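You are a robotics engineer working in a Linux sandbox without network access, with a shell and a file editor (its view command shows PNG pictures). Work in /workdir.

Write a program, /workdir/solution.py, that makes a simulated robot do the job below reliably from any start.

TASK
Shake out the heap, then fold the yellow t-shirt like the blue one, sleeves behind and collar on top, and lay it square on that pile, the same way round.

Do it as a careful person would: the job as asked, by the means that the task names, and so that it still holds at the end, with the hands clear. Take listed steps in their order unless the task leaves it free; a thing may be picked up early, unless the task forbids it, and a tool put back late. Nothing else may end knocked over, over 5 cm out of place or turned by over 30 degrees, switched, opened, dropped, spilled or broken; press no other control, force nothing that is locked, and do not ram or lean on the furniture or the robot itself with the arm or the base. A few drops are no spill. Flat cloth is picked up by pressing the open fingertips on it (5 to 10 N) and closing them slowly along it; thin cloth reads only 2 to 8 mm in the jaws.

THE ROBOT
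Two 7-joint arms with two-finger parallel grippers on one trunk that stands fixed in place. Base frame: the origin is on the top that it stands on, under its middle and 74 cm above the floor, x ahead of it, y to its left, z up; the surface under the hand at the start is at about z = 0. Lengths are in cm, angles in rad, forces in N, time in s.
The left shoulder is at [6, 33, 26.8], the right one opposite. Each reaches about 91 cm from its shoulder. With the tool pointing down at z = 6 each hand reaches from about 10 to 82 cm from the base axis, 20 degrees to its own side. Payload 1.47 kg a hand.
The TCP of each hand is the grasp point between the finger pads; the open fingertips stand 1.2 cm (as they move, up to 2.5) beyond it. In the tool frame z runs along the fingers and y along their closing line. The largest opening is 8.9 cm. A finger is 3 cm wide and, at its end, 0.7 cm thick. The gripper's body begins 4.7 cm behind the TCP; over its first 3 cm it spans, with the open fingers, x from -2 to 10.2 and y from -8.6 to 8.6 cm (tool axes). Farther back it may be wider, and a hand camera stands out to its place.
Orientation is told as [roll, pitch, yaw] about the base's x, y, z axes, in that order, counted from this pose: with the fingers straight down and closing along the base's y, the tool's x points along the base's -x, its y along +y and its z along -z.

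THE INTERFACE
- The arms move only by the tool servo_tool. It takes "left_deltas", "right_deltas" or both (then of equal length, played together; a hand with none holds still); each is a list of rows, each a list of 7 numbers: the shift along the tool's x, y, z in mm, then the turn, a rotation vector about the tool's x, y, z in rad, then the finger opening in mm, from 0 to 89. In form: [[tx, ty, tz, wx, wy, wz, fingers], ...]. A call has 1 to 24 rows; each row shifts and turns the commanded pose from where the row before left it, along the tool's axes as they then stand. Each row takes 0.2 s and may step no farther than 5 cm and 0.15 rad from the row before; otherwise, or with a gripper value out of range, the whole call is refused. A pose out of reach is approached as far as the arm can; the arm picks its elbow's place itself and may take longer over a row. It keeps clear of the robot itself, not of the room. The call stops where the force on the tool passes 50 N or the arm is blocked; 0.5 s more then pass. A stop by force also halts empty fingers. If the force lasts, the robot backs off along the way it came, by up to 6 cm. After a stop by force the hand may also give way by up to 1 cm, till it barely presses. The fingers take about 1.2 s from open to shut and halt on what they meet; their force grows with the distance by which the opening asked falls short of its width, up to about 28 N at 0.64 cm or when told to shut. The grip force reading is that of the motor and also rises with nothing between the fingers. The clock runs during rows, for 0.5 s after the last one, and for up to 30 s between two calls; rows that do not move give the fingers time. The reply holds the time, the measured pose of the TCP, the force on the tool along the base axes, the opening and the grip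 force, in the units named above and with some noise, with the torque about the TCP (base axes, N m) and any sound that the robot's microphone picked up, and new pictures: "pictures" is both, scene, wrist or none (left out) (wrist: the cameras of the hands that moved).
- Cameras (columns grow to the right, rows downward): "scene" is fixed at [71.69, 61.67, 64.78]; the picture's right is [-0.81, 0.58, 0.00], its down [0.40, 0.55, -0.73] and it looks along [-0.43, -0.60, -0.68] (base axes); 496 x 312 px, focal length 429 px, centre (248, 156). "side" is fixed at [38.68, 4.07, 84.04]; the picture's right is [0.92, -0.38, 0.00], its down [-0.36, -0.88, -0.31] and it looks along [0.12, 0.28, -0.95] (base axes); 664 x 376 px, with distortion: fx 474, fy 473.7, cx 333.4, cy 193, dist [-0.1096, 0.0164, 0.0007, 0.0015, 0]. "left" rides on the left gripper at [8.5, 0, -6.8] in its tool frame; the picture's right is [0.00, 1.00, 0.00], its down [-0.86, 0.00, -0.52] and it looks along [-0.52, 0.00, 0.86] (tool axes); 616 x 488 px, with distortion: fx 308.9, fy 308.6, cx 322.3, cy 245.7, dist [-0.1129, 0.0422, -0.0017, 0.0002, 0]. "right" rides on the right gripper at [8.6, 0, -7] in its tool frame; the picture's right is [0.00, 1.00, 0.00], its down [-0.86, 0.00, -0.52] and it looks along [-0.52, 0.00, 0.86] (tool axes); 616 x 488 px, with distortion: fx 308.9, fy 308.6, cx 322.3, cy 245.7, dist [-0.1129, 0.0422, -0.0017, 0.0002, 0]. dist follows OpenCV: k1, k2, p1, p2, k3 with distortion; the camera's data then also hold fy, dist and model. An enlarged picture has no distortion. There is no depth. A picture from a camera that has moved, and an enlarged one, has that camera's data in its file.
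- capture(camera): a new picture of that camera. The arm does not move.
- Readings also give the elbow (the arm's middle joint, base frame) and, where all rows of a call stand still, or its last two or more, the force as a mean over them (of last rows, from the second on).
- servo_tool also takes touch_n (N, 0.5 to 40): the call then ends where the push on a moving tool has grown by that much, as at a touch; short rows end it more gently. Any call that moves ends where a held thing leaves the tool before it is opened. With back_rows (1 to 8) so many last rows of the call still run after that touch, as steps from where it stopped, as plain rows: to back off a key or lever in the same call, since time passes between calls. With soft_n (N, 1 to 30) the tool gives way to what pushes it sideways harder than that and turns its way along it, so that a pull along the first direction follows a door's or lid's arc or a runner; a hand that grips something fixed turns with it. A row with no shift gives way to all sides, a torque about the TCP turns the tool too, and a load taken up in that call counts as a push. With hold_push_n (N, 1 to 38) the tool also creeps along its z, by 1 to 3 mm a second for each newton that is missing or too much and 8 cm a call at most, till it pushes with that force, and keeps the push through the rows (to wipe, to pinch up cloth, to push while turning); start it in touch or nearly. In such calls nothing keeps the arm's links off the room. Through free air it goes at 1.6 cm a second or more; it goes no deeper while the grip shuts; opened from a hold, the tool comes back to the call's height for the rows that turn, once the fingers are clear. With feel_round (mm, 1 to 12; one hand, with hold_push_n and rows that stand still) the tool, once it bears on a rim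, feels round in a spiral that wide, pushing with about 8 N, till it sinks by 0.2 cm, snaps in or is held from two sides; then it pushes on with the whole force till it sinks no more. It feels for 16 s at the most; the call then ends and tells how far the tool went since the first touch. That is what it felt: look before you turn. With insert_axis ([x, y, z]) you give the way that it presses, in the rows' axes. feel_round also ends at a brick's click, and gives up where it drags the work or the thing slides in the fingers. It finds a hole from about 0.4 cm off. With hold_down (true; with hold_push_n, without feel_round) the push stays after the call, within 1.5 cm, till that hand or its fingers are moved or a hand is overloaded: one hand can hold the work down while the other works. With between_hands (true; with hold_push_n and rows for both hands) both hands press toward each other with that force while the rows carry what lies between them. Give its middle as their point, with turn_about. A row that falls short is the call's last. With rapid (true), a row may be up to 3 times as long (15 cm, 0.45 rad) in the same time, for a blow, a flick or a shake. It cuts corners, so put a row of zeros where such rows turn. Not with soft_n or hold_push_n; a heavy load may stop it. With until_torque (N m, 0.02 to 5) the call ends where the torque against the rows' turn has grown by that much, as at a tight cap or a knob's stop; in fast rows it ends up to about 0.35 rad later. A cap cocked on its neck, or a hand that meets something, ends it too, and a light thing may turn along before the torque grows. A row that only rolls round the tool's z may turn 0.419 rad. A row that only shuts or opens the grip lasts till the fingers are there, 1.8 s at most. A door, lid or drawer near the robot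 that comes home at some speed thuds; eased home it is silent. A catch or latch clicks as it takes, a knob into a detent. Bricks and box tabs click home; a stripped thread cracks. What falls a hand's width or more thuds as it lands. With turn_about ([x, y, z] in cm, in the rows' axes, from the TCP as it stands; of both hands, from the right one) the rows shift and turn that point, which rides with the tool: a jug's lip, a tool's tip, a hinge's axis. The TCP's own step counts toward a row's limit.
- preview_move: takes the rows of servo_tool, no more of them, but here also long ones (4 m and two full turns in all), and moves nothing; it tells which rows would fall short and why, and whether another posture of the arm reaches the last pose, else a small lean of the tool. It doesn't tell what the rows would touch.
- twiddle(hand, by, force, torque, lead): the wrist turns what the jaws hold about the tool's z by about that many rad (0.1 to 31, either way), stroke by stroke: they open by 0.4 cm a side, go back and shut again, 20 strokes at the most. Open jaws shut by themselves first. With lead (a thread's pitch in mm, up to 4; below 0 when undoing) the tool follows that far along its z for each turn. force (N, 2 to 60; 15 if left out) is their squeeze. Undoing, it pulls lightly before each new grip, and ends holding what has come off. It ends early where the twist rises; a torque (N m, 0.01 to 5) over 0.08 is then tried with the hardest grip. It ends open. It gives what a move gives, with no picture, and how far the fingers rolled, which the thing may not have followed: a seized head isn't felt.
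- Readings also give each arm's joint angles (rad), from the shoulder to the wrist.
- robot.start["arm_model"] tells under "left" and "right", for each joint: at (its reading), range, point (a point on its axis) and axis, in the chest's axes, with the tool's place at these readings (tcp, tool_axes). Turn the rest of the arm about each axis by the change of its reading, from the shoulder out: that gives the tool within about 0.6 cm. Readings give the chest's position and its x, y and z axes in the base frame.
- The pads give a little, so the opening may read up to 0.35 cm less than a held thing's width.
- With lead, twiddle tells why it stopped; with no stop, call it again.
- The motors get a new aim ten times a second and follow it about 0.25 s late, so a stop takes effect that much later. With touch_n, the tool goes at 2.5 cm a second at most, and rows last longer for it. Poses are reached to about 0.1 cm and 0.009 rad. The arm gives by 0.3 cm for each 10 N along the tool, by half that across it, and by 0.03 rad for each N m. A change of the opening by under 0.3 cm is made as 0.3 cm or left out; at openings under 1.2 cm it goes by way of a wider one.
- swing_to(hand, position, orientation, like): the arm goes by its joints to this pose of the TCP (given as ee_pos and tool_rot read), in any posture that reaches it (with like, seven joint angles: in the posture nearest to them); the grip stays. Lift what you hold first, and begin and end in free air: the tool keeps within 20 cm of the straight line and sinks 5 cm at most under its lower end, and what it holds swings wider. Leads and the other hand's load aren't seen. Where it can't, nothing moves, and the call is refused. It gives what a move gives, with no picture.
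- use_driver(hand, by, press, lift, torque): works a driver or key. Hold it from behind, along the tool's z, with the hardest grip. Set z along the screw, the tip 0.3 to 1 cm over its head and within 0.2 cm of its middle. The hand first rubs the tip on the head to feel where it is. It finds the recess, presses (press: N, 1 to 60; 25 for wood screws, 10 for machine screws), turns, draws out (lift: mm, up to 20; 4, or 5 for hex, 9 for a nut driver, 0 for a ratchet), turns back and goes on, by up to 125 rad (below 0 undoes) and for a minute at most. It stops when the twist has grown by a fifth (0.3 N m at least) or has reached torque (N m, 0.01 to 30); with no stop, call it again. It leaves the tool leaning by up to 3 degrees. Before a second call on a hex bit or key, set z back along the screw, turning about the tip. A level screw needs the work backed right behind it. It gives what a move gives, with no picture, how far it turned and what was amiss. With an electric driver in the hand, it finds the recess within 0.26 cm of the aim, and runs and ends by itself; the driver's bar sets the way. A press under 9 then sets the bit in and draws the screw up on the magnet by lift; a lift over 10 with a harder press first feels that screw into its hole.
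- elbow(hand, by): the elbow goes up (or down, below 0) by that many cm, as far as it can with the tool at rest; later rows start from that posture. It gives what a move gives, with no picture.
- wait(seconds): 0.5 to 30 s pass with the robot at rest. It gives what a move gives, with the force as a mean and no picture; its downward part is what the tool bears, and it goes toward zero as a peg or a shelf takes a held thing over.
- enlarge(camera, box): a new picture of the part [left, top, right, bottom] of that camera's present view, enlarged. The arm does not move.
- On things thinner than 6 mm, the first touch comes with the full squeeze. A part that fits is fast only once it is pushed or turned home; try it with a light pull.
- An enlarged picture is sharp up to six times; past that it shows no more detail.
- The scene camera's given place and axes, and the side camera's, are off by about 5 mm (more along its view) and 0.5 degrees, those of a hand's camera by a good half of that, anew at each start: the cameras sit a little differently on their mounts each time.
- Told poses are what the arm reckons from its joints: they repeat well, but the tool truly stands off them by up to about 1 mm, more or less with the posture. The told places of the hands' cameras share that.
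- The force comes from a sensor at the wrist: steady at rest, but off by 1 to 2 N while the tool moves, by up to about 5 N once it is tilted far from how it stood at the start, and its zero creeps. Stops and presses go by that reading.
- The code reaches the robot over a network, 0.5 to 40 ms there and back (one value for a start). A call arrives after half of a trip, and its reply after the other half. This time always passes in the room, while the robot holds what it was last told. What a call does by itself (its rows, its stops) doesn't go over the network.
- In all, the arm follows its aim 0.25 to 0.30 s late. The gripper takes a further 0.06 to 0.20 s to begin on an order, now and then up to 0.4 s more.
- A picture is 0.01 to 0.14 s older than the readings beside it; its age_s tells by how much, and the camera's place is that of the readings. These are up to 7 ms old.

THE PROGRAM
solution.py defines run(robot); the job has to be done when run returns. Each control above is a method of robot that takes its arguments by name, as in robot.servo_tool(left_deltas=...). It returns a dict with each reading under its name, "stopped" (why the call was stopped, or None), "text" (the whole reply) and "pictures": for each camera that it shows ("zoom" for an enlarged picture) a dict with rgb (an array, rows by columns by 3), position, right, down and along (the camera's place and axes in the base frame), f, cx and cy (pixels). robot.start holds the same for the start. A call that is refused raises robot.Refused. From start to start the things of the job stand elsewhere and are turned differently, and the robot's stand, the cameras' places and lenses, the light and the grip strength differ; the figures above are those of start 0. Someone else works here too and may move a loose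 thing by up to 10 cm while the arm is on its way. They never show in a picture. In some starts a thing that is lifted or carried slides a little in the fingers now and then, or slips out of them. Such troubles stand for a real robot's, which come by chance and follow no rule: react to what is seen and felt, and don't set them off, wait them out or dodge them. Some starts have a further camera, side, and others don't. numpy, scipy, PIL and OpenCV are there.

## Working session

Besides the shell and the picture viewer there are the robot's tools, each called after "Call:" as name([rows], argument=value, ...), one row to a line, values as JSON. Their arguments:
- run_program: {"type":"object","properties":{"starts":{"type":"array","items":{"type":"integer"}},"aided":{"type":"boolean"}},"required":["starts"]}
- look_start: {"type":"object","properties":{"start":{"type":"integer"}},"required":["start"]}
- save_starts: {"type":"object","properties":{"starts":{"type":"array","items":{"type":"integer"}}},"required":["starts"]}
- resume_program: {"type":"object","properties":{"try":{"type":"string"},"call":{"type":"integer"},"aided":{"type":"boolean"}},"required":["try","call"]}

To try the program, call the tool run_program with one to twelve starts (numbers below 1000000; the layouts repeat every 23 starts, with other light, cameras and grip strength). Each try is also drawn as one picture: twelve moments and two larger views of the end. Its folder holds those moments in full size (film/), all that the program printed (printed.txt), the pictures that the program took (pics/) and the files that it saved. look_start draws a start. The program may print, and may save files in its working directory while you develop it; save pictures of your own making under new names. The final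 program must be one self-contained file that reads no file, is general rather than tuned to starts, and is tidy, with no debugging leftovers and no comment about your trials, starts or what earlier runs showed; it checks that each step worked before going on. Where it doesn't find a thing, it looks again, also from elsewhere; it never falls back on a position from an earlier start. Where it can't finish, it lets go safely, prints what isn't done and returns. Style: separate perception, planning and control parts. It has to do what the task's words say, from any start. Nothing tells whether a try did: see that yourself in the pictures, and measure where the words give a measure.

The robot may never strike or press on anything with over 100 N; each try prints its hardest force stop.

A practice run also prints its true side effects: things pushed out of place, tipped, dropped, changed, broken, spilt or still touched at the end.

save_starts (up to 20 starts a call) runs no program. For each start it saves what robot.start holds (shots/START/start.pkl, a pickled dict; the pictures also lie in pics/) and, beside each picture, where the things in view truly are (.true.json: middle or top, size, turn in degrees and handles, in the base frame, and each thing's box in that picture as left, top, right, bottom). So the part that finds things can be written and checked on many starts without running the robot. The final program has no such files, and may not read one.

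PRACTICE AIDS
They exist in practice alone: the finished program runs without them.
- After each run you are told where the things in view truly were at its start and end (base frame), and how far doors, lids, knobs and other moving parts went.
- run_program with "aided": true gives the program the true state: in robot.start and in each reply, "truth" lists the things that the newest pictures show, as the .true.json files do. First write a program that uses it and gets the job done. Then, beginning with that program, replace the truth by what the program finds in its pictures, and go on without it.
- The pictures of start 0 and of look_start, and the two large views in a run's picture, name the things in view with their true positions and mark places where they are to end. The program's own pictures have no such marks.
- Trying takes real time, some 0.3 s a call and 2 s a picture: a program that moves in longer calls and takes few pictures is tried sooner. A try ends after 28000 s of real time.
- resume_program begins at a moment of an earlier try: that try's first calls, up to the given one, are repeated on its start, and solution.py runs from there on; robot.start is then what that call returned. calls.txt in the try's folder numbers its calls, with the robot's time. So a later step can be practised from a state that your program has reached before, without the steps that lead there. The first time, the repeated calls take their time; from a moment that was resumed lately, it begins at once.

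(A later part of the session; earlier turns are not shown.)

```bash
cd /workdir; cat src/50_skills.py; cat src/60_job.py | head -230
```

```text
class Skills:
    """Looking, pinching, shaking and laying, with one hand or with both."""

    def __init__(self, robot):
        self.hands = Hands(robot)
        self.room = Room({h: self.hands.arm[h].shoulder for h in HANDS}, wall=math.inf)
        self.facing = {h: 0.0 for h in HANDS}

    def poses(self, tips, lean=None, grip=SHUT, slack=2.5, facing=None):
        """A leg that brings the fingertips of some hands to points."""
        facing, lean = facing or self.facing, lean or dict.fromkeys(tips, (0.0, 0.0))
        leg = {h: self.room.pose(h, tip, facing[h], lean[h], grip) for h, tip in tips.items()}
        if max(pose.strain for pose in leg.values()) > slack:
            raise Trouble("a place is out of reach")
        return leg

    def abreast(self, middle, span, by=0.0):
        """A leg that brings the hands side by side round a point, the pair turned about it by an angle."""
        return self.poses(side_by_side(middle, span, by), facing={h: facing + by for h, facing in self.facing.items()})

    def rest(self, hand):
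        return self.room.pose(hand, (31, side_of(hand) * 38, 27), 0.0, grip=OPEN)

    def clearing(self, hands):
        """Legs that take empty hands up from the cloth and out to their own sides."""
        low = [h for h in hands if self.hands.tip(h)[2] < 16]
        up = {h: Pose(at(self.hands.pose(h).p, max(11.0, self.hands.pose(h).p[2]))) for h in low}
        aside = {h: self.room.pose(h, (35, side_of(h) * 20, 20), 0.0, grip=OPEN) for h in low}
        return [up, aside] if low else []

    def unwind(self, hand, goal):
        """Turns a shoulder back that has rolled over, at a place where that hardly moves the hand."""
        place = self.room.pose(hand, (48, side_of(hand) * 28, 23), 0.0, grip=OPEN)
        self.hands.move({hand: place})
        with suppress(Trouble):
            self.hands.swing(hand, place)
        self.hands.move({hand: goal})
        self.hands.raise_elbow(hand)

    def view(self, hand, eye, target, height):
        """A map of the table from a hand's camera, the other hand out of the way unless it holds something."""
        free = [h for h in HANDS if not self.hands.holds(h)]
        leg = {h: viewing_pose(eye, at(target, 0.0)) if h == hand else self.rest(h) for h in free}
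        self.hands.move(*self.clearing(free), leg)
        for h in free:
            self.hands.raise_elbow(h)
            if self.hands.shoulder_roll(h) > 1.2:
                self.unwind(h, leg[h])
        return TopView(self.hands.picture(hand), height, self.hands.pose(hand))

    def lower_on(self, grasps):
        """Brings the open fingers down on their grasps, by way of a place from which the elbows stay up."""
        hands = self.hands
        down = {h: grasp.pose(self.room, h) for h, grasp in grasps.items()}
        if max(pose.strain for pose in down.values()) > 1.0:
            raise Trouble("the cloth is out of reach")

        def above(by):
            return {h: replace(pose, p=pose.p + UP * by) for h, pose in down.items()}

        idle = {h: self.rest(h) for h in HANDS if h not in grasps and not hands.holds(h)}
        near = {h: self.room.pose(h, (np.clip(pose.p[0], 28, 48), pose.p[1] + side_of(h) * 7, 21), grasps[h].facing,
                                  grip=pose.grip)
                for h, pose in down.items() if np.linalg.norm(hands.pose(h).p - pose.p) > 20}
        for leg in ([{**near, **idle}] if near else []) + [above(8.0)]:
            hands.move(leg)
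            for hand in grasps:
                hands.raise_elbow(hand, 0.55)
        hands.move({**above(1.2), "step": 3.0}, {**above(0.0), "step": 0.6})
        floor = max(grasp.floor for grasp in grasps.values())
        if floor > 0:
            hands.move(above(-floor), step=0.4, touch_n=4.0)

    def pinch(self, grasps):
        """Takes the cloth over its edges: the inner fingers press and stay, the outer ones close on them."""
        hands = self.hands
        self.facing.update({h: grasp.facing for h, grasp in grasps.items()})
        try:
            self.lower_on(grasps)
        except Trouble as trouble:
            raise Missed(str(trouble)) from trouble
        hands.play({h: grasp.closing(hands.pose(h)) for h, grasp in grasps.items()}, hold_push_n=7.0)
        weak = [h for h in grasps if hands.reading[h + "_grasp_force"] < 14]
        if weak:
            hands.play({h: [replace(hands.pose(h), grip=grip) for grip in (3.2, SHUT, SHUT)] for h in weak})
        if any(hands.width(h) < grasp.least for h, grasp in grasps.items()):
            self.release({h: -grasp.inward for h, grasp in grasps.items()})
            raise Missed("the fingers did not take the cloth")

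    def check_hold(self, holding):
        if not all(self.hands.holds(h) for h in holding):
            raise Trouble("a hand holds no cloth")

    def shake(self, holding, offsets):
        here = {h: self.hands.pose(h) for h in holding}
        self.hands.play({h: [replace(pose, p=pose.p + offset) for offset in np.array(offsets, float)]
                         for h, pose in here.items()}, rapid=True)
        self.check_hold(holding)

    def stretch(self, longest):
        """Draws the hands apart till the cloth between them is taut; returns its span."""
        left, right = (self.hands.tip(h) for h in HANDS)
        more = longest - np.linalg.norm(left - right)
        if more > 1:
            self.hands.move({h: Pose(self.hands.pose(h).p + unit(left - right) * side_of(h) * more / 2) for h in HANDS},
                            step=0.5, touch_n=2.5)
        self.check_hold(HANDS)
        return np.linalg.norm(self.hands.tip("left") - self.hands.tip("right"))

    def release(self, outwards, way=3.5, rise=1.0, opening=26.0):
        """Opens and strokes outwards just over the cloth, which lays down the edge that was held."""
        hands = self.hands
        tips, lean = {h: hands.tip(h) for h in outwards}, {h: hands.pose(h).lean for h in outwards}

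        def leg(ahead, height, grip):
            return self.poses({h: tip + at(outwards[h] * ahead, height - 1.5 * abs(hands.pose(h).axes[2, 0]))
                               for h, tip in tips.items()}, lean, grip, slack=np.inf)

        hands.play({h: [replace(hands.pose(h), grip=10 * hands.width(h) + 12)] for h in outwards})
        hands.move({**leg(0.5, 0.6 * rise, opening), "step": 1.2}, {**leg(way, rise, opening), "step": 1.2},
                   leg(way, rise + 6, max(opening, 34.0)))


# ----------------------------------------------------------------------------- the job

ATTEMPTS, SPREADS = 5, 12
LAST_ATTEMPT_S, LAST_SPREAD_S = 1100.0, 1600.0


@dataclass
class Laid:
    """Where the hands let go of the shirt when they last spread it, and whether they held its hem."""
    ends: list
    by_hem: bool


class Job(Skills):
    """The steps of the task; each looks first, checks what the one before has left and ends with empty hands."""

    def __init__(self, robot):
        super().__init__(robot)
        self.pile = self.pile_top = self.centre = self.laid = None
        self.shaken = False

    @property
    def shirt_length(self):
        return 2 * self.pile.length + 1.0

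    @property
    def shirt_width(self):
        return 0.75 * self.shirt_length

    # ---- finding things

    def survey(self):
        """Finds the wall and the pile, and from them the free part of the table."""
        hands = self.hands
        starts = {h: hands.pose(h).p for h in HANDS}
        hands.move({h: Pose((min(p[0], 36.0), side_of(h) * max(side_of(h) * p[1], 22.0), 30.0)) for h, p in starts.items()})
        hands.swing("right", viewing_pose((36, -30, 44), (33, -38, 0)))
        self.find_wall()
        self.find_pile()
        self.centre = np.array([min(self.room.wall, 72.0) - 34.5, np.clip(self.pile.centre[1] + 43.0, 0.0, 8.0)])

    def find_wall(self):
        for y in (22, 4, 34):
            self.hands.swing("left", viewing_pose((42, y, 42), (50, y, 0)))
            depth = free_depth(TopView(self.hands.picture("left"), 0.0, self.hands.pose("left")))
            if depth > 62:
                self.room.wall = depth
                return
        raise Trouble("no free table was found to fold the shirt on")

    def find_pile(self):
        """Measures the top shirt of the pile from two places."""
        for y in (-38, -52, -16, 16, 40):
            first = find_pile(self.view(hand_for(y), (36, y + 8, 44), (33, y), 3.0))
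            if first is None:
                continue
            x, y = first.centre
            hand = hand_for(y)
            second = find_pile(self.view(hand, (x + 4, y, 38), (x - 1, y), 3.0))
            if second is None or second.cut_off:
                continue
            baseline = np.linalg.norm(np.subtract(first.view.picture["position"], second.view.picture["position"])[:2])
            if first.cut_off or baseline < 12:
                first = find_pile(self.view(hand, (x + 8, y - side_of(hand) * 16, 40), (x, y), 3.0))
            if first is None:
                continue
            top = float(np.clip(height_between(first, second), 1.0, 12.0)) + 0.9
            outline = find_pile(TopView(second.view.picture, top - 0.5, second.view.gripper))
            if outline is not None:
                self.pile, self.pile_top = folded_box(outline), top
                return
        raise Trouble("the blue shirt was not found")

    def look(self, near=None, eye=54.0, height=0.5, folded=False):
        """The whole outline of the yellow shirt; where it is not in full view, from other places too."""
        places = [self.centre if near is None else near] + [self.centre + (x, y) for x in (14, -5) for y in (24, -24)]
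        for x, y in places:
            for _ in range(3):
                ahead = min(x + 3, 42.0 if eye > 40 else 56.0)
                shape = find_shirt(self.view(hand_for(y), (ahead, y, eye), (x - 0.2 * eye, y), height), folded)
                if shape is None:
                    break
                if not shape.cut_off:
                    return shape
                x, y = (shape.outline.min(axis=0) + shape.outline.max(axis=0)) / 2
            eye = 54.0
        raise Trouble("the yellow shirt was not found")

    def look_at_packet(self, near, axis, floor):
        shape = self.look(near, 36.0 + floor / 2, floor + 2.0, folded=True)
        return shape, fit_box(shape, axis)

    # ---- shaking out

    def flatten(self):
        """Shakes the shirt out till it lies flat on its face, collar towards the robot."""
        near = None if self.shaken else self.centre + (16, 22)
        size, rounds, failures = self.shirt_length * self.shirt_width, 0, 0
        for _ in range(SPREADS):
            shape = self.look() if near is None else self.look(near, 38.0, 1.0)
            body = find_body(shape, self.shirt_width)
            hem_free = body is not None and body.misfit < 2.2 and shape.area > 0.62 * size
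            flat = hem_free and body.length > 0.93 * self.shirt_length and shape.area > 0.85 * size
            face_up, on_pile = shape.printed >= 15, area_of(self.pile.contains(shape.points)) > 4
            before, self.laid, near = self.laid, None, None
            if flat and self.shaken and not face_up and not on_pile and body.rise[0] < -0.95:
                if rounds > 2 or lies_evenly(shape, body):
                    return shape, body
            if self.hands.time > LAST_SPREAD_S:
                break
            try:
                if on_pile:
                    self.fetch(shape)
                elif failures % 3 == 2:
                    self.spread_by_tail(tip_grasp(shape, outermost_tip(shape)))
                elif flat and face_up and body.rise[0] < -0.7:
                    self.turn_round(shape, body)
                elif before is not None and before.by_hem:
                    self.spread_by_tips(shape, sleeve_tips(shape))
                elif hem_free:
                    self.spread_by_hem(*hem_grasps(shape, body))
                    rounds += 1
                elif before is not None:
                    self.spread_by_apex(shape, before.ends)
                elif not self.shaken:
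                    near = (self.draw_in if failures else self.spread_by_tips)(shape, farthest_tips(shape))
                else:
                    self.spread_by_tail(tip_grasp(shape, outermost_tip(shape)))
                failures = 0
            except Trouble:
                failures += 1
                self.let_go()
        raise Trouble("the shirt does not lie flat")

    def spread_by_tips(self, shape, tips):
        """Spreads the shirt between two tips, or, if they are out of reach, draws it in and tells where to."""
        left, right = (tip_grasp(shape, tip) for tip in tips)
        grasps = {}
        for hand, grasp, rival in (("left", left, right), ("right", right, left)):
            later = spreading_points(hand, left.spot, right.spot, self.centre, 36.0, 35.0)
            grasps[hand], strain = aim_freely(self.room, hand, grasp, later, rival.spot)
            if strain > 0.5:
                return self.draw_in(shape, tips)
        self.pinch(grasps)
        self.spread(0.8 * self.shirt_length, 1.25 * self.shirt_length)
        return None

    def draw_in(self, shape, tips):
        """Drags the shirt by one tip to where both hands reach it, in a bow that keeps that tip on its own side."""
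        for hand, side in (("left", 1), ("right", -1), ("left", -1), ("right", 1)):
            bow = [self.centre + (x, side * y) for x, y in ((10, 2), (-2, 6), (-6, 22))]
            grasp, strain = aim_freely(self.room, hand, tip_grasp(shape, tips[side < 0]), [(at(p, 3), 0.0) for p in bow])
            if strain <= 0.5:
                break
        self.pinch({hand: grasp})
        way = [at(p, 3.0) for p in (grasp.spot + 0.1 * (bow[0] - grasp.spot), *bow)] + [at(bow[-1] + (0, side), 0.6)]
        self.hands.move(*(self.poses({hand: point}) for point in way), step=2.5)
        self.check_hold([hand])
        self.release({hand: towards(side * 2.2)})
        return self.centre + (6, side * 14)

    def spread_by_apex(self, shape, ends):
        """Goes on from a shirt that was spread between two ends and does not show its hem."""
        depths = np.abs((shape.outline - ends[0]) @ left_of(unit(ends[1] - ends[0])))
        apex = tip_towards(shape, depths)
        if depths.max() > 0.55 * self.shirt_length and np.linalg.norm(ends[1] - ends[0]) > 0.95 * self.shirt_length:
            far = tip_towards(shape, np.linalg.norm(shape.outline - apex, axis=1))
            self.spread_by_tips(shape, sorted((apex, far), key=lambda p: -p[1]))
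        else:
            self.spread_by_tail(tip_grasp(shape, apex))

    def fetch(self, shape):
        """Takes the shirt off the pile by the edge that faces the free part of the table."""
        outward = unit(self.centre - self.pile.centre)
        edge = shape.edge_on(shape.centre, outward)
        shape = find_shirt(self.view(hand_for(edge[1]), at(edge, 42), edge - (6, 0), self.pile_top))
        if shape is None:
            raise Missed("the shirt is no longer at the pile")
        grasp = edge_grasp(shape, edge, outward, depth=3.2, thickness=0.4)
        self.spread_by_tail(replace(grasp, floor=self.pile_top if self.pile.overhang(grasp.spot) < 3.0 else 0.0))

    def spread_by_tail(self, grasp):
        """Dangles the shirt from one tip and spreads it between that and the end that hangs lowest."""
        options = [(*aim_freely(self.room, h, grasp, [(at(self.centre + (0, side_of(h) * 24), 1), 0.0)]), h) for h in HANDS]
        grasp, _, hand = min(options, key=lambda o: o[1] - 0.01 * side_of(o[2]) * (grasp.edge[1] - self.centre[1]))
        self.pinch({hand: grasp})
        self.trail(hand)
        helper, held = other(hand), self.hands.tip(hand)[:2]
        x, y = self.centre + (0, side_of(helper) * 12)
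        shape = find_shirt(self.view(helper, (x + 3, y, 42), (x - 3, y), 0.8))
        if shape is None:
            raise Trouble("the shirt's end was not found")
        distances = np.linalg.norm(shape.outline - held, axis=1)
        if distances.max() < 22:
            raise Trouble("the shirt did not unfold")
        self.pinch({helper: aim_freely(self.room, helper, tip_grasp(shape, tip_towards(shape, distances)))[0]})
        self.spread(0.8 * self.shirt_length, 1.25 * self.shirt_length)

    def trail(self, hand):
        """Shakes the shirt from one hand and draws it out across the table."""
        side, (x, y), hang = side_of(hand), self.centre, 1.25 * self.shirt_length
        start, lean = self.hands.tip(hand), {hand: (0.35, -side * 0.75)}
        up = self.poses({hand: at(start + 0.1 * (at(self.centre, 0) - start), max(start[2], 14.0))})
        self.facing[hand] = -side * 1.0
        self.hands.move({**up, other(hand): self.rest(other(hand))}, self.poses({hand: (x, y + side * 4, 34)}),
                        self.poses({hand: (x, y - side * 10, hang + 1)}, lean))
        self.shake([hand], [(0, 0, 5), (0, 0, 5), (0, 0, -5), (0, 0, -5)] * 3 + [(0, 0, 0)] * 2)
        self.facing[hand] = -side * math.pi / 2
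        self.hands.move(self.poses({hand: (x, y - side * 22, hang - 4)}, lean),
                        self.poses({hand: (x + 2, y + side * 4, 18)}), self.poses({hand: (x + 3, y + side * 24, 2)}))
        self.check_hold([hand])

    def spread_by_hem(self, left, right):
        span = np.linalg.norm(left.spot - right.spot)
        if not 22 < span < self.shirt_width + 3:
            raise Trouble("the corners of the hem were not found")
        for hand, grasp, rival in (("left", left, right), ("right", right, left)):
            aim(self.room, hand, grasp, spreading_points(hand, left.spot, right.spot, self.centre, 28.0, 42.0), rival.spot)
        self.pinch({"left": left, "right": right})
        self.spread(self.shirt_length - 2.0, span + 2.6, by_hem=True)

    def turn_round(self, shape, body):
        """Lays the hem down a quarter turn round, and spreads the shirt with the hands on the other corners."""
        left, right = (replace(grasp, facing=heading(grasp.inward) - math.pi / 2) for grasp in hem_grasps(shape, body))
        self.pinch({"left": left, "right": right})
        self.facing = dict.fromkeys(HANDS, math.pi / 2)
        x, hang, quarter = self.centre[0], self.shirt_length - 2.0, -math.pi / 2
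        way = [(at((left.spot + right.spot) / 2 - (3, 0), 10.0), -squaring_turn(left.spot, right.spot)),
```

```bash
cd /workdir; cat src/60_job.py | tail -n +231; cat dev/dbg.py dev/dbg2.py dev/e14.py; cat dev/zoom.py
```

```text
               ((x - 2, 2, hang), 0.0), ((x - 5, 0, hang), quarter / 3), ((x - 6, 0, hang), 2 * quarter / 3)]
        way += [(point, quarter) for point in ((x - 6, 2, hang), (x - 2, 6, 28), (x - 1, 6, 14), (x - 1, 0, 5), (x - 1, -7, 0.7))]
        self.hands.move(*(self.abreast(point, np.linalg.norm(left.spot - right.spot) - 1.0, by) for point, by in way))
        self.check_hold(HANDS)
        far, near = (self.hands.tip(h)[:2] for h in HANDS)
        self.facing, outward = dict.fromkeys(HANDS, 0.0), towards(quarter)
        self.release(dict.fromkeys(HANDS, outward), 4.5, 0.2)
        shape = self.look()
        self.spread_by_hem(*(edge_grasp(shape, end, outward) for end in (near, far)))

    def spread(self, hang, widest, by_hem=False):
        """Lifts what both hands hold, shakes it out between them and draws it flat on to the table."""
        hands, (x, y) = self.hands, self.centre
        left, right = (hands.tip(h)[:2] for h in HANDS)
        span = np.linalg.norm(left - right) - 0.6
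        self.facing = {h: facing + squaring_turn(left, right) for h, facing in self.facing.items()}

        def both(ahead, z):
            return self.abreast((ahead, y, z), span)

        hands.move(*(self.abreast(middle, span, by) for middle, by in lifting_path(left, right, self.centre)),
                   both(x - 7, hang + 2))
        for _ in range(2):
            span = self.stretch(widest) - 0.5
            self.shake(HANDS, [(5, 0, 3), (5, 0, 3), (-5, 0, -2), (-5, 0, -2)] * 2 + [(0, 0, 0)] * 2)
            if span > 0.8 * widest:
                break
        self.shaken = True
        end = x + self.shirt_length / 2 - 2.0
        start = max(12.0, end - hang - 8.0)
        hands.move(both(start, hang + 2), *(both(start + way, z + 0.7) for way, z in laying_path(hang, end - start)))
        self.check_hold(HANDS)
        self.laid = Laid([hands.tip(h)[:2] for h in HANDS], by_hem)
        self.release(dict.fromkeys(HANDS, towards(0.0)), 4.5, 0.2)

    def set_down(self, holding):
        """Brings cloth that hangs from the hands to the middle of the table, and lowers it."""
        hands = self.hands
        middle = np.mean([hands.tip(h) for h in holding], axis=0)
        if middle[2] > 12 and len(holding) == 1:
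            free = other(holding[0])
            hands.move(*self.clearing([free]), {free: self.rest(free)})
            self.trail(holding[0])
        elif middle[2] > 12:
            hands.move(*({h: Pose(hands.pose(h).p + at(self.centre + (ahead, 0), z) - middle) for h in holding}
                         for ahead, z in ((0, middle[2]), (12, 5.0))))

    def let_go(self):
        """Sets down whatever the hands still hold, opens them and lifts them off the cloth."""
        hands = self.hands
        holding = [h for h in HANDS if hands.holds(h)]
        with suppress(Trouble):
            hands.play({h: [replace(hands.pose(h), grip=SHUT if h in holding else 40.0)] for h in HANDS})
            if holding:
                self.set_down(holding)
        with suppress(Trouble):
            hands.play({h: [replace(hands.pose(h), grip=40.0)] * 2 for h in HANDS})
            hands.move({h: Pose(at(hands.pose(h).p, max(18.0, hands.pose(h).p[2]))) for h in HANDS})

    # ---- folding

    @staticmethod
    def insist(step, *arguments):
        """Repeats a step whose pinch missed, each time a little deeper into the cloth."""
        for deeper in (0.0, 0.7):
            with suppress(Missed):
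                return step(*arguments, deeper)
        return step(*arguments, 1.4)

    def fold(self, shape, body):
        """Folds a flat shirt; returns the middle of its hem."""
        body = refit_body(shape, body)
        self.insist(self.draw_sleeves_out, shape, body)
        for side in (1, -1):
            body = self.insist(self.fold_side, body, side)
        return self.insist(self.fold_in_half, body.rise)

    def draw_sleeves_out(self, shape, body, deeper):
        """Pulls both sleeves apart, which takes the pleats out of the shoulders."""
        if deeper:
            shape = self.look()
        sides = {"left": -1, "right": 1}
        grasps = {h: sleeve_grasp(shape, body, side, deeper) for h, side in sides.items()}
        for hand, grasp in grasps.items():
            aim(self.room, hand, grasp)
        self.pinch(grasps)
        self.hands.move(self.poses({h: at(grasp.spot, 1.3) for h, grasp in grasps.items()}))
        self.hands.move(self.poses({h: at(body.point(0.73 * body.length, side * 0.545 * self.shirt_length), 0.8)
                                    for h, side in sides.items()}), step=0.5, touch_n=2.5)
        self.check_hold(HANDS)
        self.release({h: left_of(body.rise) * side for h, side in sides.items()}, 3.5, 0.4)

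    def fold_over(self, grasps, ends):
        """Pinches edges of the cloth and lays them over to the far side of a fold."""
        self.pinch(grasps)
        paths = {h: folding_path(grasp.spot, ends[h]) for h, grasp in grasps.items()}
        lean = {h: grasp.lean for h, grasp in grasps.items()}
        self.hands.move(*(self.poses(dict(zip(paths, points)), lean) for points in zip(*paths.values())), step=3.0)
        self.check_hold(grasps)
        self.release({h: unit(ends[h][:2] - grasp.spot) for h, grasp in grasps.items()})

    def fold_side(self, body, side, deeper):
        """Folds one side of the body, with its sleeve, on to the back; returns the body as it lay before."""
        shape = self.look()
        if side > 0:
            body = refit_body(shape, body)
        else:
            body = refit_folded_body(shape, body, side, (body.width + self.pile.width) / 2)
        self.fold_over(*side_fold(self.room, shape, body, side, self.pile.width, deeper))
        return body

    def fold_in_half(self, rise, deeper):
        """Lays the shoulders over on to the hem; returns the middle of that."""
        shape = self.look(height=1.0)
        strip = fit_box(shape, -rise)
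        if abs(strip.width - self.pile.width) > 3.0 or strip.length < 0.9 * self.shirt_length:
            raise Trouble("the sides are not folded in to the width of the pile")
        self.fold_over(*half_fold(shape, strip, deeper))
        return strip.point(strip.length / 2)

    # ---- stacking

    def stack(self, hem):
        """Lays the folded shirt on the pile, pats it down and checks the result."""
        self.find_pile()
        self.insist(self.lay_on_pile, hem)
        shape, packet = self.look_at_packet(self.pile.centre, self.pile.axis, self.pile_top)
        reject(stacking_flaws(shape, packet, self.pile), 1.4)
        self.pat(packet)
        shape, packet = self.look_at_packet(self.pile.centre, self.pile.axis, self.pile_top)
        reject(stacking_flaws(shape, packet, self.pile), 1.0)

    def lay_on_pile(self, hem, deeper):
        """Lifts the folded shirt by two corners and draws it flat on to the pile."""
        pile, reaching = self.pile, other(hand_for(self.pile.centre[1]))
        shape, packet = self.look_at_packet(hem - (pile.length / 2, 0), towards(0.0), 0.0)
        reject(folding_flaws(shape, packet, pile), 1.2)
        grasps = corner_grasps(shape, packet, hem, reaching, deeper)
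        spots = {h: packet.local(grasp.spot) for h, grasp in grasps.items()}
        hang = np.mean([along for along, _ in spots.values()]) + packet.length / 2
        clear, across_pile = self.pile_top + hang + 4.8, heading(pile.axis) - side_of(reaching) * math.pi / 2

        def over_table(back, z):
            tips = {h: at(grasp.spot - packet.axis * back, z) for h, grasp in grasps.items()}
            return self.poses(tips, {h: grasp.lean for h, grasp in grasps.items()})

        def over_pile(back, z, tilt):
            """Both hands lean away from the table's edge, and by the tilt also away from the robot.

            Their lean swings the hanging end outwards, so they keep to the inner side till that end has landed.
            """
            aside, inwards = {reaching: 0.65, other(reaching): 0.3}, side_of(reaching) * (0.2 + 0.8 * back / hang)
            tips = {h: at(pile.point(along + 0.3 - back, across + inwards), z - 1.5 * math.sin(aside[h]))
                    for h, (along, across) in spots.items()}
            lean = {h: towards(across_pile) * aside[h] - pile.axis * tilt for h in HANDS}
            return self.poses(tips, lean, facing=dict.fromkeys(HANDS, across_pile))

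        flying = [over_pile(0.3 * hang, clear, 0.3), over_pile(hang, clear, 0.55)]
        laying = [over_pile(hang - way, self.pile_top + 2.3 + z, 0.55 * z / hang) for way, z in laying_path(hang, hang)]
        self.approach(grasps, reaching)
        self.pinch(grasps)
        self.hands.move(over_table(0.08 * hang, 0.3 * hang), over_table(0.3 * hang, 0.6 * hang), step=3.0)
        self.check_hold(HANDS)
        self.hands.move(over_table(0.6 * hang, hang), over_table(0.7 * hang, clear), *flying, step=3.0)
        self.check_hold(HANDS)
        self.hands.move(*laying, step=2.0)
        self.check_hold(HANDS)
        self.facing = dict.fromkeys(HANDS, across_pile)
        self.release(dict.fromkeys(HANDS, pile.axis), 1.0, 1.6, 40.0)

    def approach(self, grasps, first):
        """Brings the hands close to their grasps one after the other, the second by its joints with the elbow up."""
        near = {h: self.room.pose(h, at(grasp.spot + (-3, side_of(h) * 9), 14.0), grasp.facing, grip=OPEN)
                for h, grasp in grasps.items()}
        self.hands.move({first: near[first]})
        with suppress(Trouble):
            self.hands.swing(other(first), near[other(first)])

    def pat(self, packet):
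        """Presses the folded shirt down, spot by spot, with the open fingertips."""
        hand, facing = hand_for(packet.centre[1]), heading(packet.axis)

        def over(spot, height):
            return {hand: self.room.pose(hand, at(spot, self.pile_top + height), facing, grip=55.0)}

        leaving = []
        for along in (-0.39, -0.13, 0.13, 0.39):
            for across in (-0.22, 0.22):
                spot = packet.point(along * packet.length, across * packet.width)
                self.hands.move(*leaving, over(spot, 6.5), over(spot, 1.1), step=3.0)
                leaving = [over(spot, 6.5)]
        self.hands.move(*leaving, step=3.0)


def run(robot):
    job = Job(robot)
    try:
        job.survey()
    except Trouble as trouble:
        print(f"Nothing is done: {trouble}.")
        return
    for _ in range(ATTEMPTS):
        try:
            job.stack(job.fold(*job.flatten()))
            print("The yellow shirt lies folded on the pile.")
            return
        except Trouble as trouble:
            print(f"A step failed: {trouble}.")
            job.let_go()
        if job.hands.time > LAST_ATTEMPT_S:
            break
    print("Not done: the yellow shirt does not lie neatly folded on the pile.")

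# ---- development only
import re as _re, time as _time, pickle as _pickle, os as _os, traceback as _tb
_T0 = _time.time()
_LOG = open("log.txt", "a", buffering=1)
def log(*a):
    print(*[np.round(x, 2).tolist() if isinstance(x, (np.ndarray, float)) else x for x in a], file=_LOG)
_call = Hands.call
Hands.n = 0
Hands.truth = None
def _logged(s, control, **a):
    try:
        rep = _call(s, control, **a)
    except Exception as e:
        log("REFUSED", control, e); raise
    s.n += 1
    if rep.get("truth"):
        for t in rep["truth"]:
            if t["name"].startswith("yellow"): s.truth = t
    l = s.reading
    f = lambda v, n=1: ",".join("%.*f" % (n, x) for x in v)
    if control in ("capture", "enlarge"):
        t = s.truth
        log("#%d pic %s" % (s.n, a.get("camera")), *([t["own_corners"], t["neck"], t["lies_open"]] if t else []))
    else:
        opts = {k: v for k, v in a.items() if not k.endswith("deltas") and k not in ("like", "orientation", "position")}
        n = len(a.get("left_deltas") or a.get("right_deltas") or [])
        hs = [h for h in HANDS if h + "_deltas" in a or a.get("hand") == h or control == "wait"]
        log("#%d %s %d %s t=%.1f w=%.0f" % (s.n, control[:5], n, opts or "", l["t"], _time.time() - _T0), " | ".join("%s p %s F %s w %.2f g %.0f q %s" % (h[0], f(l[h + "_ee_pos"]), f(l[h + "_contact_force"]), l[h + "_width"], l[h + "_grasp_force"], f(l[h + "_joint angles"])) for h in hs), ("STOP " + rep["stopped"][:110]) if rep.get("stopped") else "")
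        for line in rep["text"].splitlines():
            if "joints allow" not in line and "mean force" not in line and not line.startswith("stopped in") and not _re.match(r"(t|chest \w+|stopped|(left|right)_(ee_pos|tool_rot|contact_force|torque|width|grasp_force|joint angles|elbow)):", line): log("     !", line[:300])
    return rep
Hands.call = _logged
START = int(_os.getcwd().split("start")[-1].split("_")[0]) if "start" in _os.getcwd() else -1
_views = [0]
def dump(tag, view, shape=None, marks=(), lines=(), truth=None):
    im = np.clip(view.rgb, 0, 255).astype(np.uint8)[..., ::-1].copy()
    im[~view.seen] //= 3
    if shape is not None:
        cv2.polylines(im, [to_cells(shape.outline).round().astype(np.int32)], True, (255, 0, 255), 1)
    for l in lines: cv2.polylines(im, [to_cells(np.array(l)[:, :2]).round().astype(np.int32)], True, (255, 255, 0), 1)
    for m in marks: cv2.circle(im, tuple(int(v) for v in to_cells(np.array(m[:2]))), 5, (0, 0, 255), 2)
    if truth:
        for k, m in zip("HHSSN", truth["own_corners"] + [truth["neck"]]):
            cv2.putText(im, k, tuple(int(v) for v in to_cells(np.array(m[:2])) + (-5, 5)), 0, 0.5, (255, 0, 0), 2)
    _views[0] += 1
    cv2.imwrite("v%02d_%s.png" % (_views[0], tag), im)
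    _pickle.dump((dict(view.picture), view.gripper and (view.gripper.p, view.gripper.axes, view.gripper.grip), truth), open("v%02d_%s.pkl" % (_views[0], tag), "wb"))
def resumed(robot):
    if "arm_model" not in robot.start:
        robot.start["arm_model"] = _pickle.load(open("/workdir/shots/%d/start.pkl" % (START % 23), "rb"))["arm_model"]
    H = Hands(robot)
    for h in HANDS: H.grip[h] = min(89.0, H.width(h) * 10) if H.width(h) > 1.6 else 0.0
    for t in robot.start.get("truth") or []:
        if t["name"].startswith("yellow"): H.truth = t
    return H
def _wrap(name):
    f = getattr(Job, name)
    def g(s, *a, **k):
        log("==", name, *[x for x in a if isinstance(x, (int, float, str))])
        try: r = f(s, *a, **k)
        except Trouble as e:
            log("== trouble in", name, e); raise
        if name == "find_pile": log("pile", s.pile.centre, s.pile.axis, s.pile.length, s.pile.width, s.pile_top, "wall", s.room.wall)
        return r
    setattr(Job, name, g)
for _n in [n for n in vars(Job) if n.startswith(("spread", "draw", "fold_side", "fold_in", "find_pile", "fetch", "trail", "turn", "let_go", "set_down", "lay", "pat", "stack"))]: _wrap(_n)
_look = Job.look
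def _looked(s, *a, **k):
    shape = _look(s, *a, **k)
    b = find_body(shape, s.shirt_width)
    log("== look", _views[0] + 1, "top", (s.hands.truth or {}).get("top_z"), "area", shape.area, "print", shape.printed, *(("w", b.width, "l", b.length, "m", b.misfit, "rise", b.rise, "hem", b.hem) if b else ()))
    dump("look", shape.view, shape, truth=s.hands.truth)
    return shape
Job.look = _looked
_lap = Job.look_at_packet
def _lapped(s, near, axis, floor):
    shape, p = _lap(s, near, axis, floor)
    f = stacking_flaws(shape, p, s.pile) if floor else folding_flaws(shape, p, s.pile)
    log("check", "pile" if floor else "table", s.pile.local(p.centre) if floor else p.centre, wrap(heading(p.axis) - heading(axis)), p.length, p.width, "size/out/square/collar/front/place", np.array(list(f.values())), "top", (s.hands.truth or {}).get("top_z"))
    return shape, p
Job.look_at_packet = _lapped
_pinch = Skills.pinch
def _pinched(s, grasps):
    for h, g in grasps.items(): log("== pinch", h, g.edge, g.inward, "facing", float(g.facing))
    return _pinch(s, grasps)
Skills.pinch = _pinched
LAST_ATTEMPT_S, LAST_SPREAD_S = 420.0, 700.0
if START in (79, 80):
    _flatten = Job.flatten
    def _turned(s):
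        flat = _flatten(s)
        if not hasattr(s, "turned"):
            s.turned = True
            s.turn_round(*flat)
            flat = _flatten(s)
        return flat
    Job.flatten = _turned
if START in (81,):
    _pat = Job.pat
    def _spoilt(s, packet):
        if not hasattr(s, "spoilt"):
            s.spoilt = True
            raise Trouble("forced redo")
        _pat(s, packet)
    Job.pat = _spoilt
"""python3 dev/zoom.py size radius 'RUN/start/view[@x,y]' ...  raw picture crops with the pinches that follow"""
import sys,ast; sys.path.insert(0,'/workdir/dev')
from lib import *
size,r=int(sys.argv[1]),float(sys.argv[2]); ims=[]
def fine(pic,c,r,size,h=0.5):
    g=np.linspace(r,-r,size); P=np.dstack([np.repeat((c[0]+g)[:,None],size,1),np.repeat((c[1]+g)[None],size,0),np.full((size,size),h)])
    return cv2.remap(pic['rgb'],project(pic,P).astype(np.float32),None,cv2.INTER_CUBIC)[...,::-1].copy()
for a in sys.argv[3:]:
    a,_,c=a.partition('@'); run,st,k=a.split('/')
    d=glob.glob(f'/workdir/runs/{run}_start{st}')[0]; f=glob.glob(f'{d}/v{int(k):02d}_*.pkl')[0]
    pic,g,truth=pickle.load(open(f,'rb'))[:3]
    if c: c=np.array([float(v) for v in c.split(',')])
    else:
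        o=find_shirt(TopView(pic,2.0,g and Pose(*g))).outline; c=(o.min(0)+o.max(0))/2
    im=fine(pic,c,r,size,6.0 if c[1]<-25 else 1.5 if r<20 else 0.5); px=lambda p:tuple(int(v) for v in ((c[1]+r-p[1])*size/2/r,(c[0]+r-p[0])*size/2/r))
    L=open(d+'/log.txt').read().split(f'== look {int(k)} ')[1].split('== look')[0]
    for m in re.finditer(r'== pinch (\w+) (\[.*?\]) (\[.*?\])',L):
        e,i=np.array(ast.literal_eval(m[2])),np.array(ast.literal_eval(m[3])); cv2.arrowedLine(im,px(e),px(e+2.5*i),(0,0,255),1,cv2.LINE_AA)
    if truth:
        for t,m in zip('HHSSN',truth['own_corners']+[truth['neck']]): cv2.circle(im,px(m),3,(255,0,0),-1)
    cv2.putText(im,a,(3,13),0,0.45,(255,255,255),1); ims.append(im)
montage(ims)
```

```bash
cd /workdir; for d in runs/031_*; do s=${d##*start}; v=$(ls $d/v*.pkl | tail -1 | sed 's/.*\/v0*\([0-9]*\)_.*/\1/'); echo -n "031/$s/$v "; done > /tmp/l.txt; cat /tmp/l.txt; python3 dev/zoom.py 380 16 $(cat /tmp/l.txt); python3 dev/brief.py 031 | grep -i "check" | cut -c1-200 | tail -40
```

```text
031/1011/9 031/1019/9 031/1028/9 031/1038/9 031/1041/12 031/1046/9 031/1054/9 031/1055/9 031/72/9 031/79/13 031/80/17 031/81/26     check table [48.63, -0.41] 0.04 20.3 16.36 [0.37, 0.33, 0.29, 0.31, 0.5] top None
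    check pile [0.49, 0.65] -0.12 20.97 16.74 [0.22, 0.56, 0.46, 0.06, 0.52, 0.88] top None
    check pile [0.71, 0.73] -0.1 21.53 16.87 [0.21, 0.33, 0.48, 0.0, 0.53, 0.82] top None
    check table [47.02, -1.3] 0.0 20.04 15.8 [0.54, 0.38, 0.19, 0.0, 0.53] top None
    check pile [0.42, 0.97] -0.09 20.06 16.41 [0.3, 0.16, 0.33, 0.19, 0.52, 0.91] top None
    check pile [0.37, 1.15] -0.07 20.25 16.47 [0.28, 0.35, 0.42, 0.13, 0.53, 0.91] top None
    check table [51.05, -0.07] -0.03 20.68 17.06 [0.13, 0.35, 0.43, 0.0, 0.46] top None
    check pile [-0.06, -0.96] 0.03 20.75 17.39 [0.1, 0.35, 0.61, 0.31, 0.5, 0.49] top None
    check pile [0.07, -1.07] 0.03 21.45 17.53 [0.18, 0.23, 0.61, 0.44, 0.51, 0.58] top None
    check table [48.85, -0.49] 0.01 20.67 16.06 [0.31, 0.23, 0.2, 0.06, 0.46] top None
    check pile [1.51, 0.39] -0.02 19.37 15.99 [0.39, 0.31, 0.34, 0.0, 0.62, 0.87] top None
    check table [48.59, 0.0] 0.02 20.53 16.69 [0.07, 0.36, 0.28, 0.06, 0.46] top None
    check pile [1.0, -0.16] 0.02 19.82 16.87 [0.22, 0.24, 0.33, 0.13, 0.52, 0.57] top None
    check pile [0.99, -0.12] 0.02 19.84 17.08 [0.22, 0.27, 0.4, 0.19, 0.6, 0.58] top None
    check table [49.7, -1.0] 0.0 20.2 16.4 [0.28, 0.2, 0.28, 0.06, 0.48] top None
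    check pile [0.72, 0.42] -0.05 20.58 16.59 [0.21, 0.62, 0.42, 0.06, 0.48, 0.51] top None
    check pile [0.65, 0.47] -0.03 20.6 16.48 [0.25, 0.61, 0.39, 0.0, 0.5, 0.44] top None
    check table [47.86, -0.17] 0.02 20.42 16.11 [0.34, 0.33, 0.37, 0.06, 0.57] top None
    check pile [0.15, 0.28] -0.06 20.0 16.0 [0.39, 0.39, 0.42, 0.38, 0.62, 0.57] top None
    check pile [0.3, 0.32] -0.08 20.51 16.07 [0.36, 0.84, 0.47, 0.5, 0.62, 0.64] top None
    check table [49.58, -1.44] 0.05 20.11 16.63 [0.21, 0.37, 0.29, 0.25, 0.5] top None
    check pile [0.56, -0.27] -0.01 20.3 16.99 [0.13, 0.82, 0.49, 0.38, 0.53, 0.32] top None
    check pile [0.45, -0.26] -0.02 20.22 16.88 [0.16, 0.67, 0.34, 0.44, 0.53, 0.34] top None
    check table [47.3, 1.24] -0.11 20.15 16.74 [0.27, 0.38, 0.33, 0.19, 0.49] top None
    check pile [0.49, 0.81] -0.02 20.31 17.13 [0.21, 0.49, 0.52, 0.19, 0.5, 0.41] top None
    check pile [0.29, 0.78] -0.01 20.34 17.2 [0.19, 0.66, 0.44, 0.13, 0.52, 0.35] top None
    check table [45.67, 2.72] 0.02 20.54 17.11 [0.31, 0.16, 0.24, 0.06, 0.8] top None
    check pile [0.54, -0.27] -0.03 20.03 17.91 [0.51, 0.67, 0.53, 0.19, 1.1, 0.58] top None
    check pile [0.29, -0.14] -0.01 20.42 17.84 [0.36, 0.53, 0.5, 0.06, 0.9, 0.33] top None
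    check table [47.34, -2.15] 0.13 20.03 16.45 [0.32, 0.32, 0.29, 0.44, 0.55] top None
    check pile [0.73, -0.02] 0.01 19.43 16.61 [0.56, 0.26, 0.44, 0.56, 0.57, 0.6] top None
    check pile [0.57, -0.06] 0.04 19.66 16.77 [0.47, 0.4, 0.55, 0.56, 0.56, 0.58] top None
    check table [48.24, 0.32] 0.07 20.05 16.56 [0.27, 0.36, 0.28, 0.06, 0.59] top None
    check pile [-0.74, -0.83] 0.09 20.4 17.05 [0.13, 0.32, 0.29, 0.06, 0.61, 0.73] top None
    check pile [-0.67, -0.83] 0.08 20.61 17.34 [0.05, 0.27, 0.31, 0.25, 0.61, 0.67] top None
    check table [49.45, -0.61] 0.1 20.83 17.42 [0.12, 0.27, 0.33, 0.06, 0.58] top None
    check pile [0.19, -0.29] 0.03 20.51 17.04 [0.12, 0.27, 0.41, 0.25, 0.65, 0.24] top None
    check pile [0.28, -0.2] 0.03 20.89 17.05 [0.03, 0.23, 0.49, 0.31, 0.67, 0.23] top None
```

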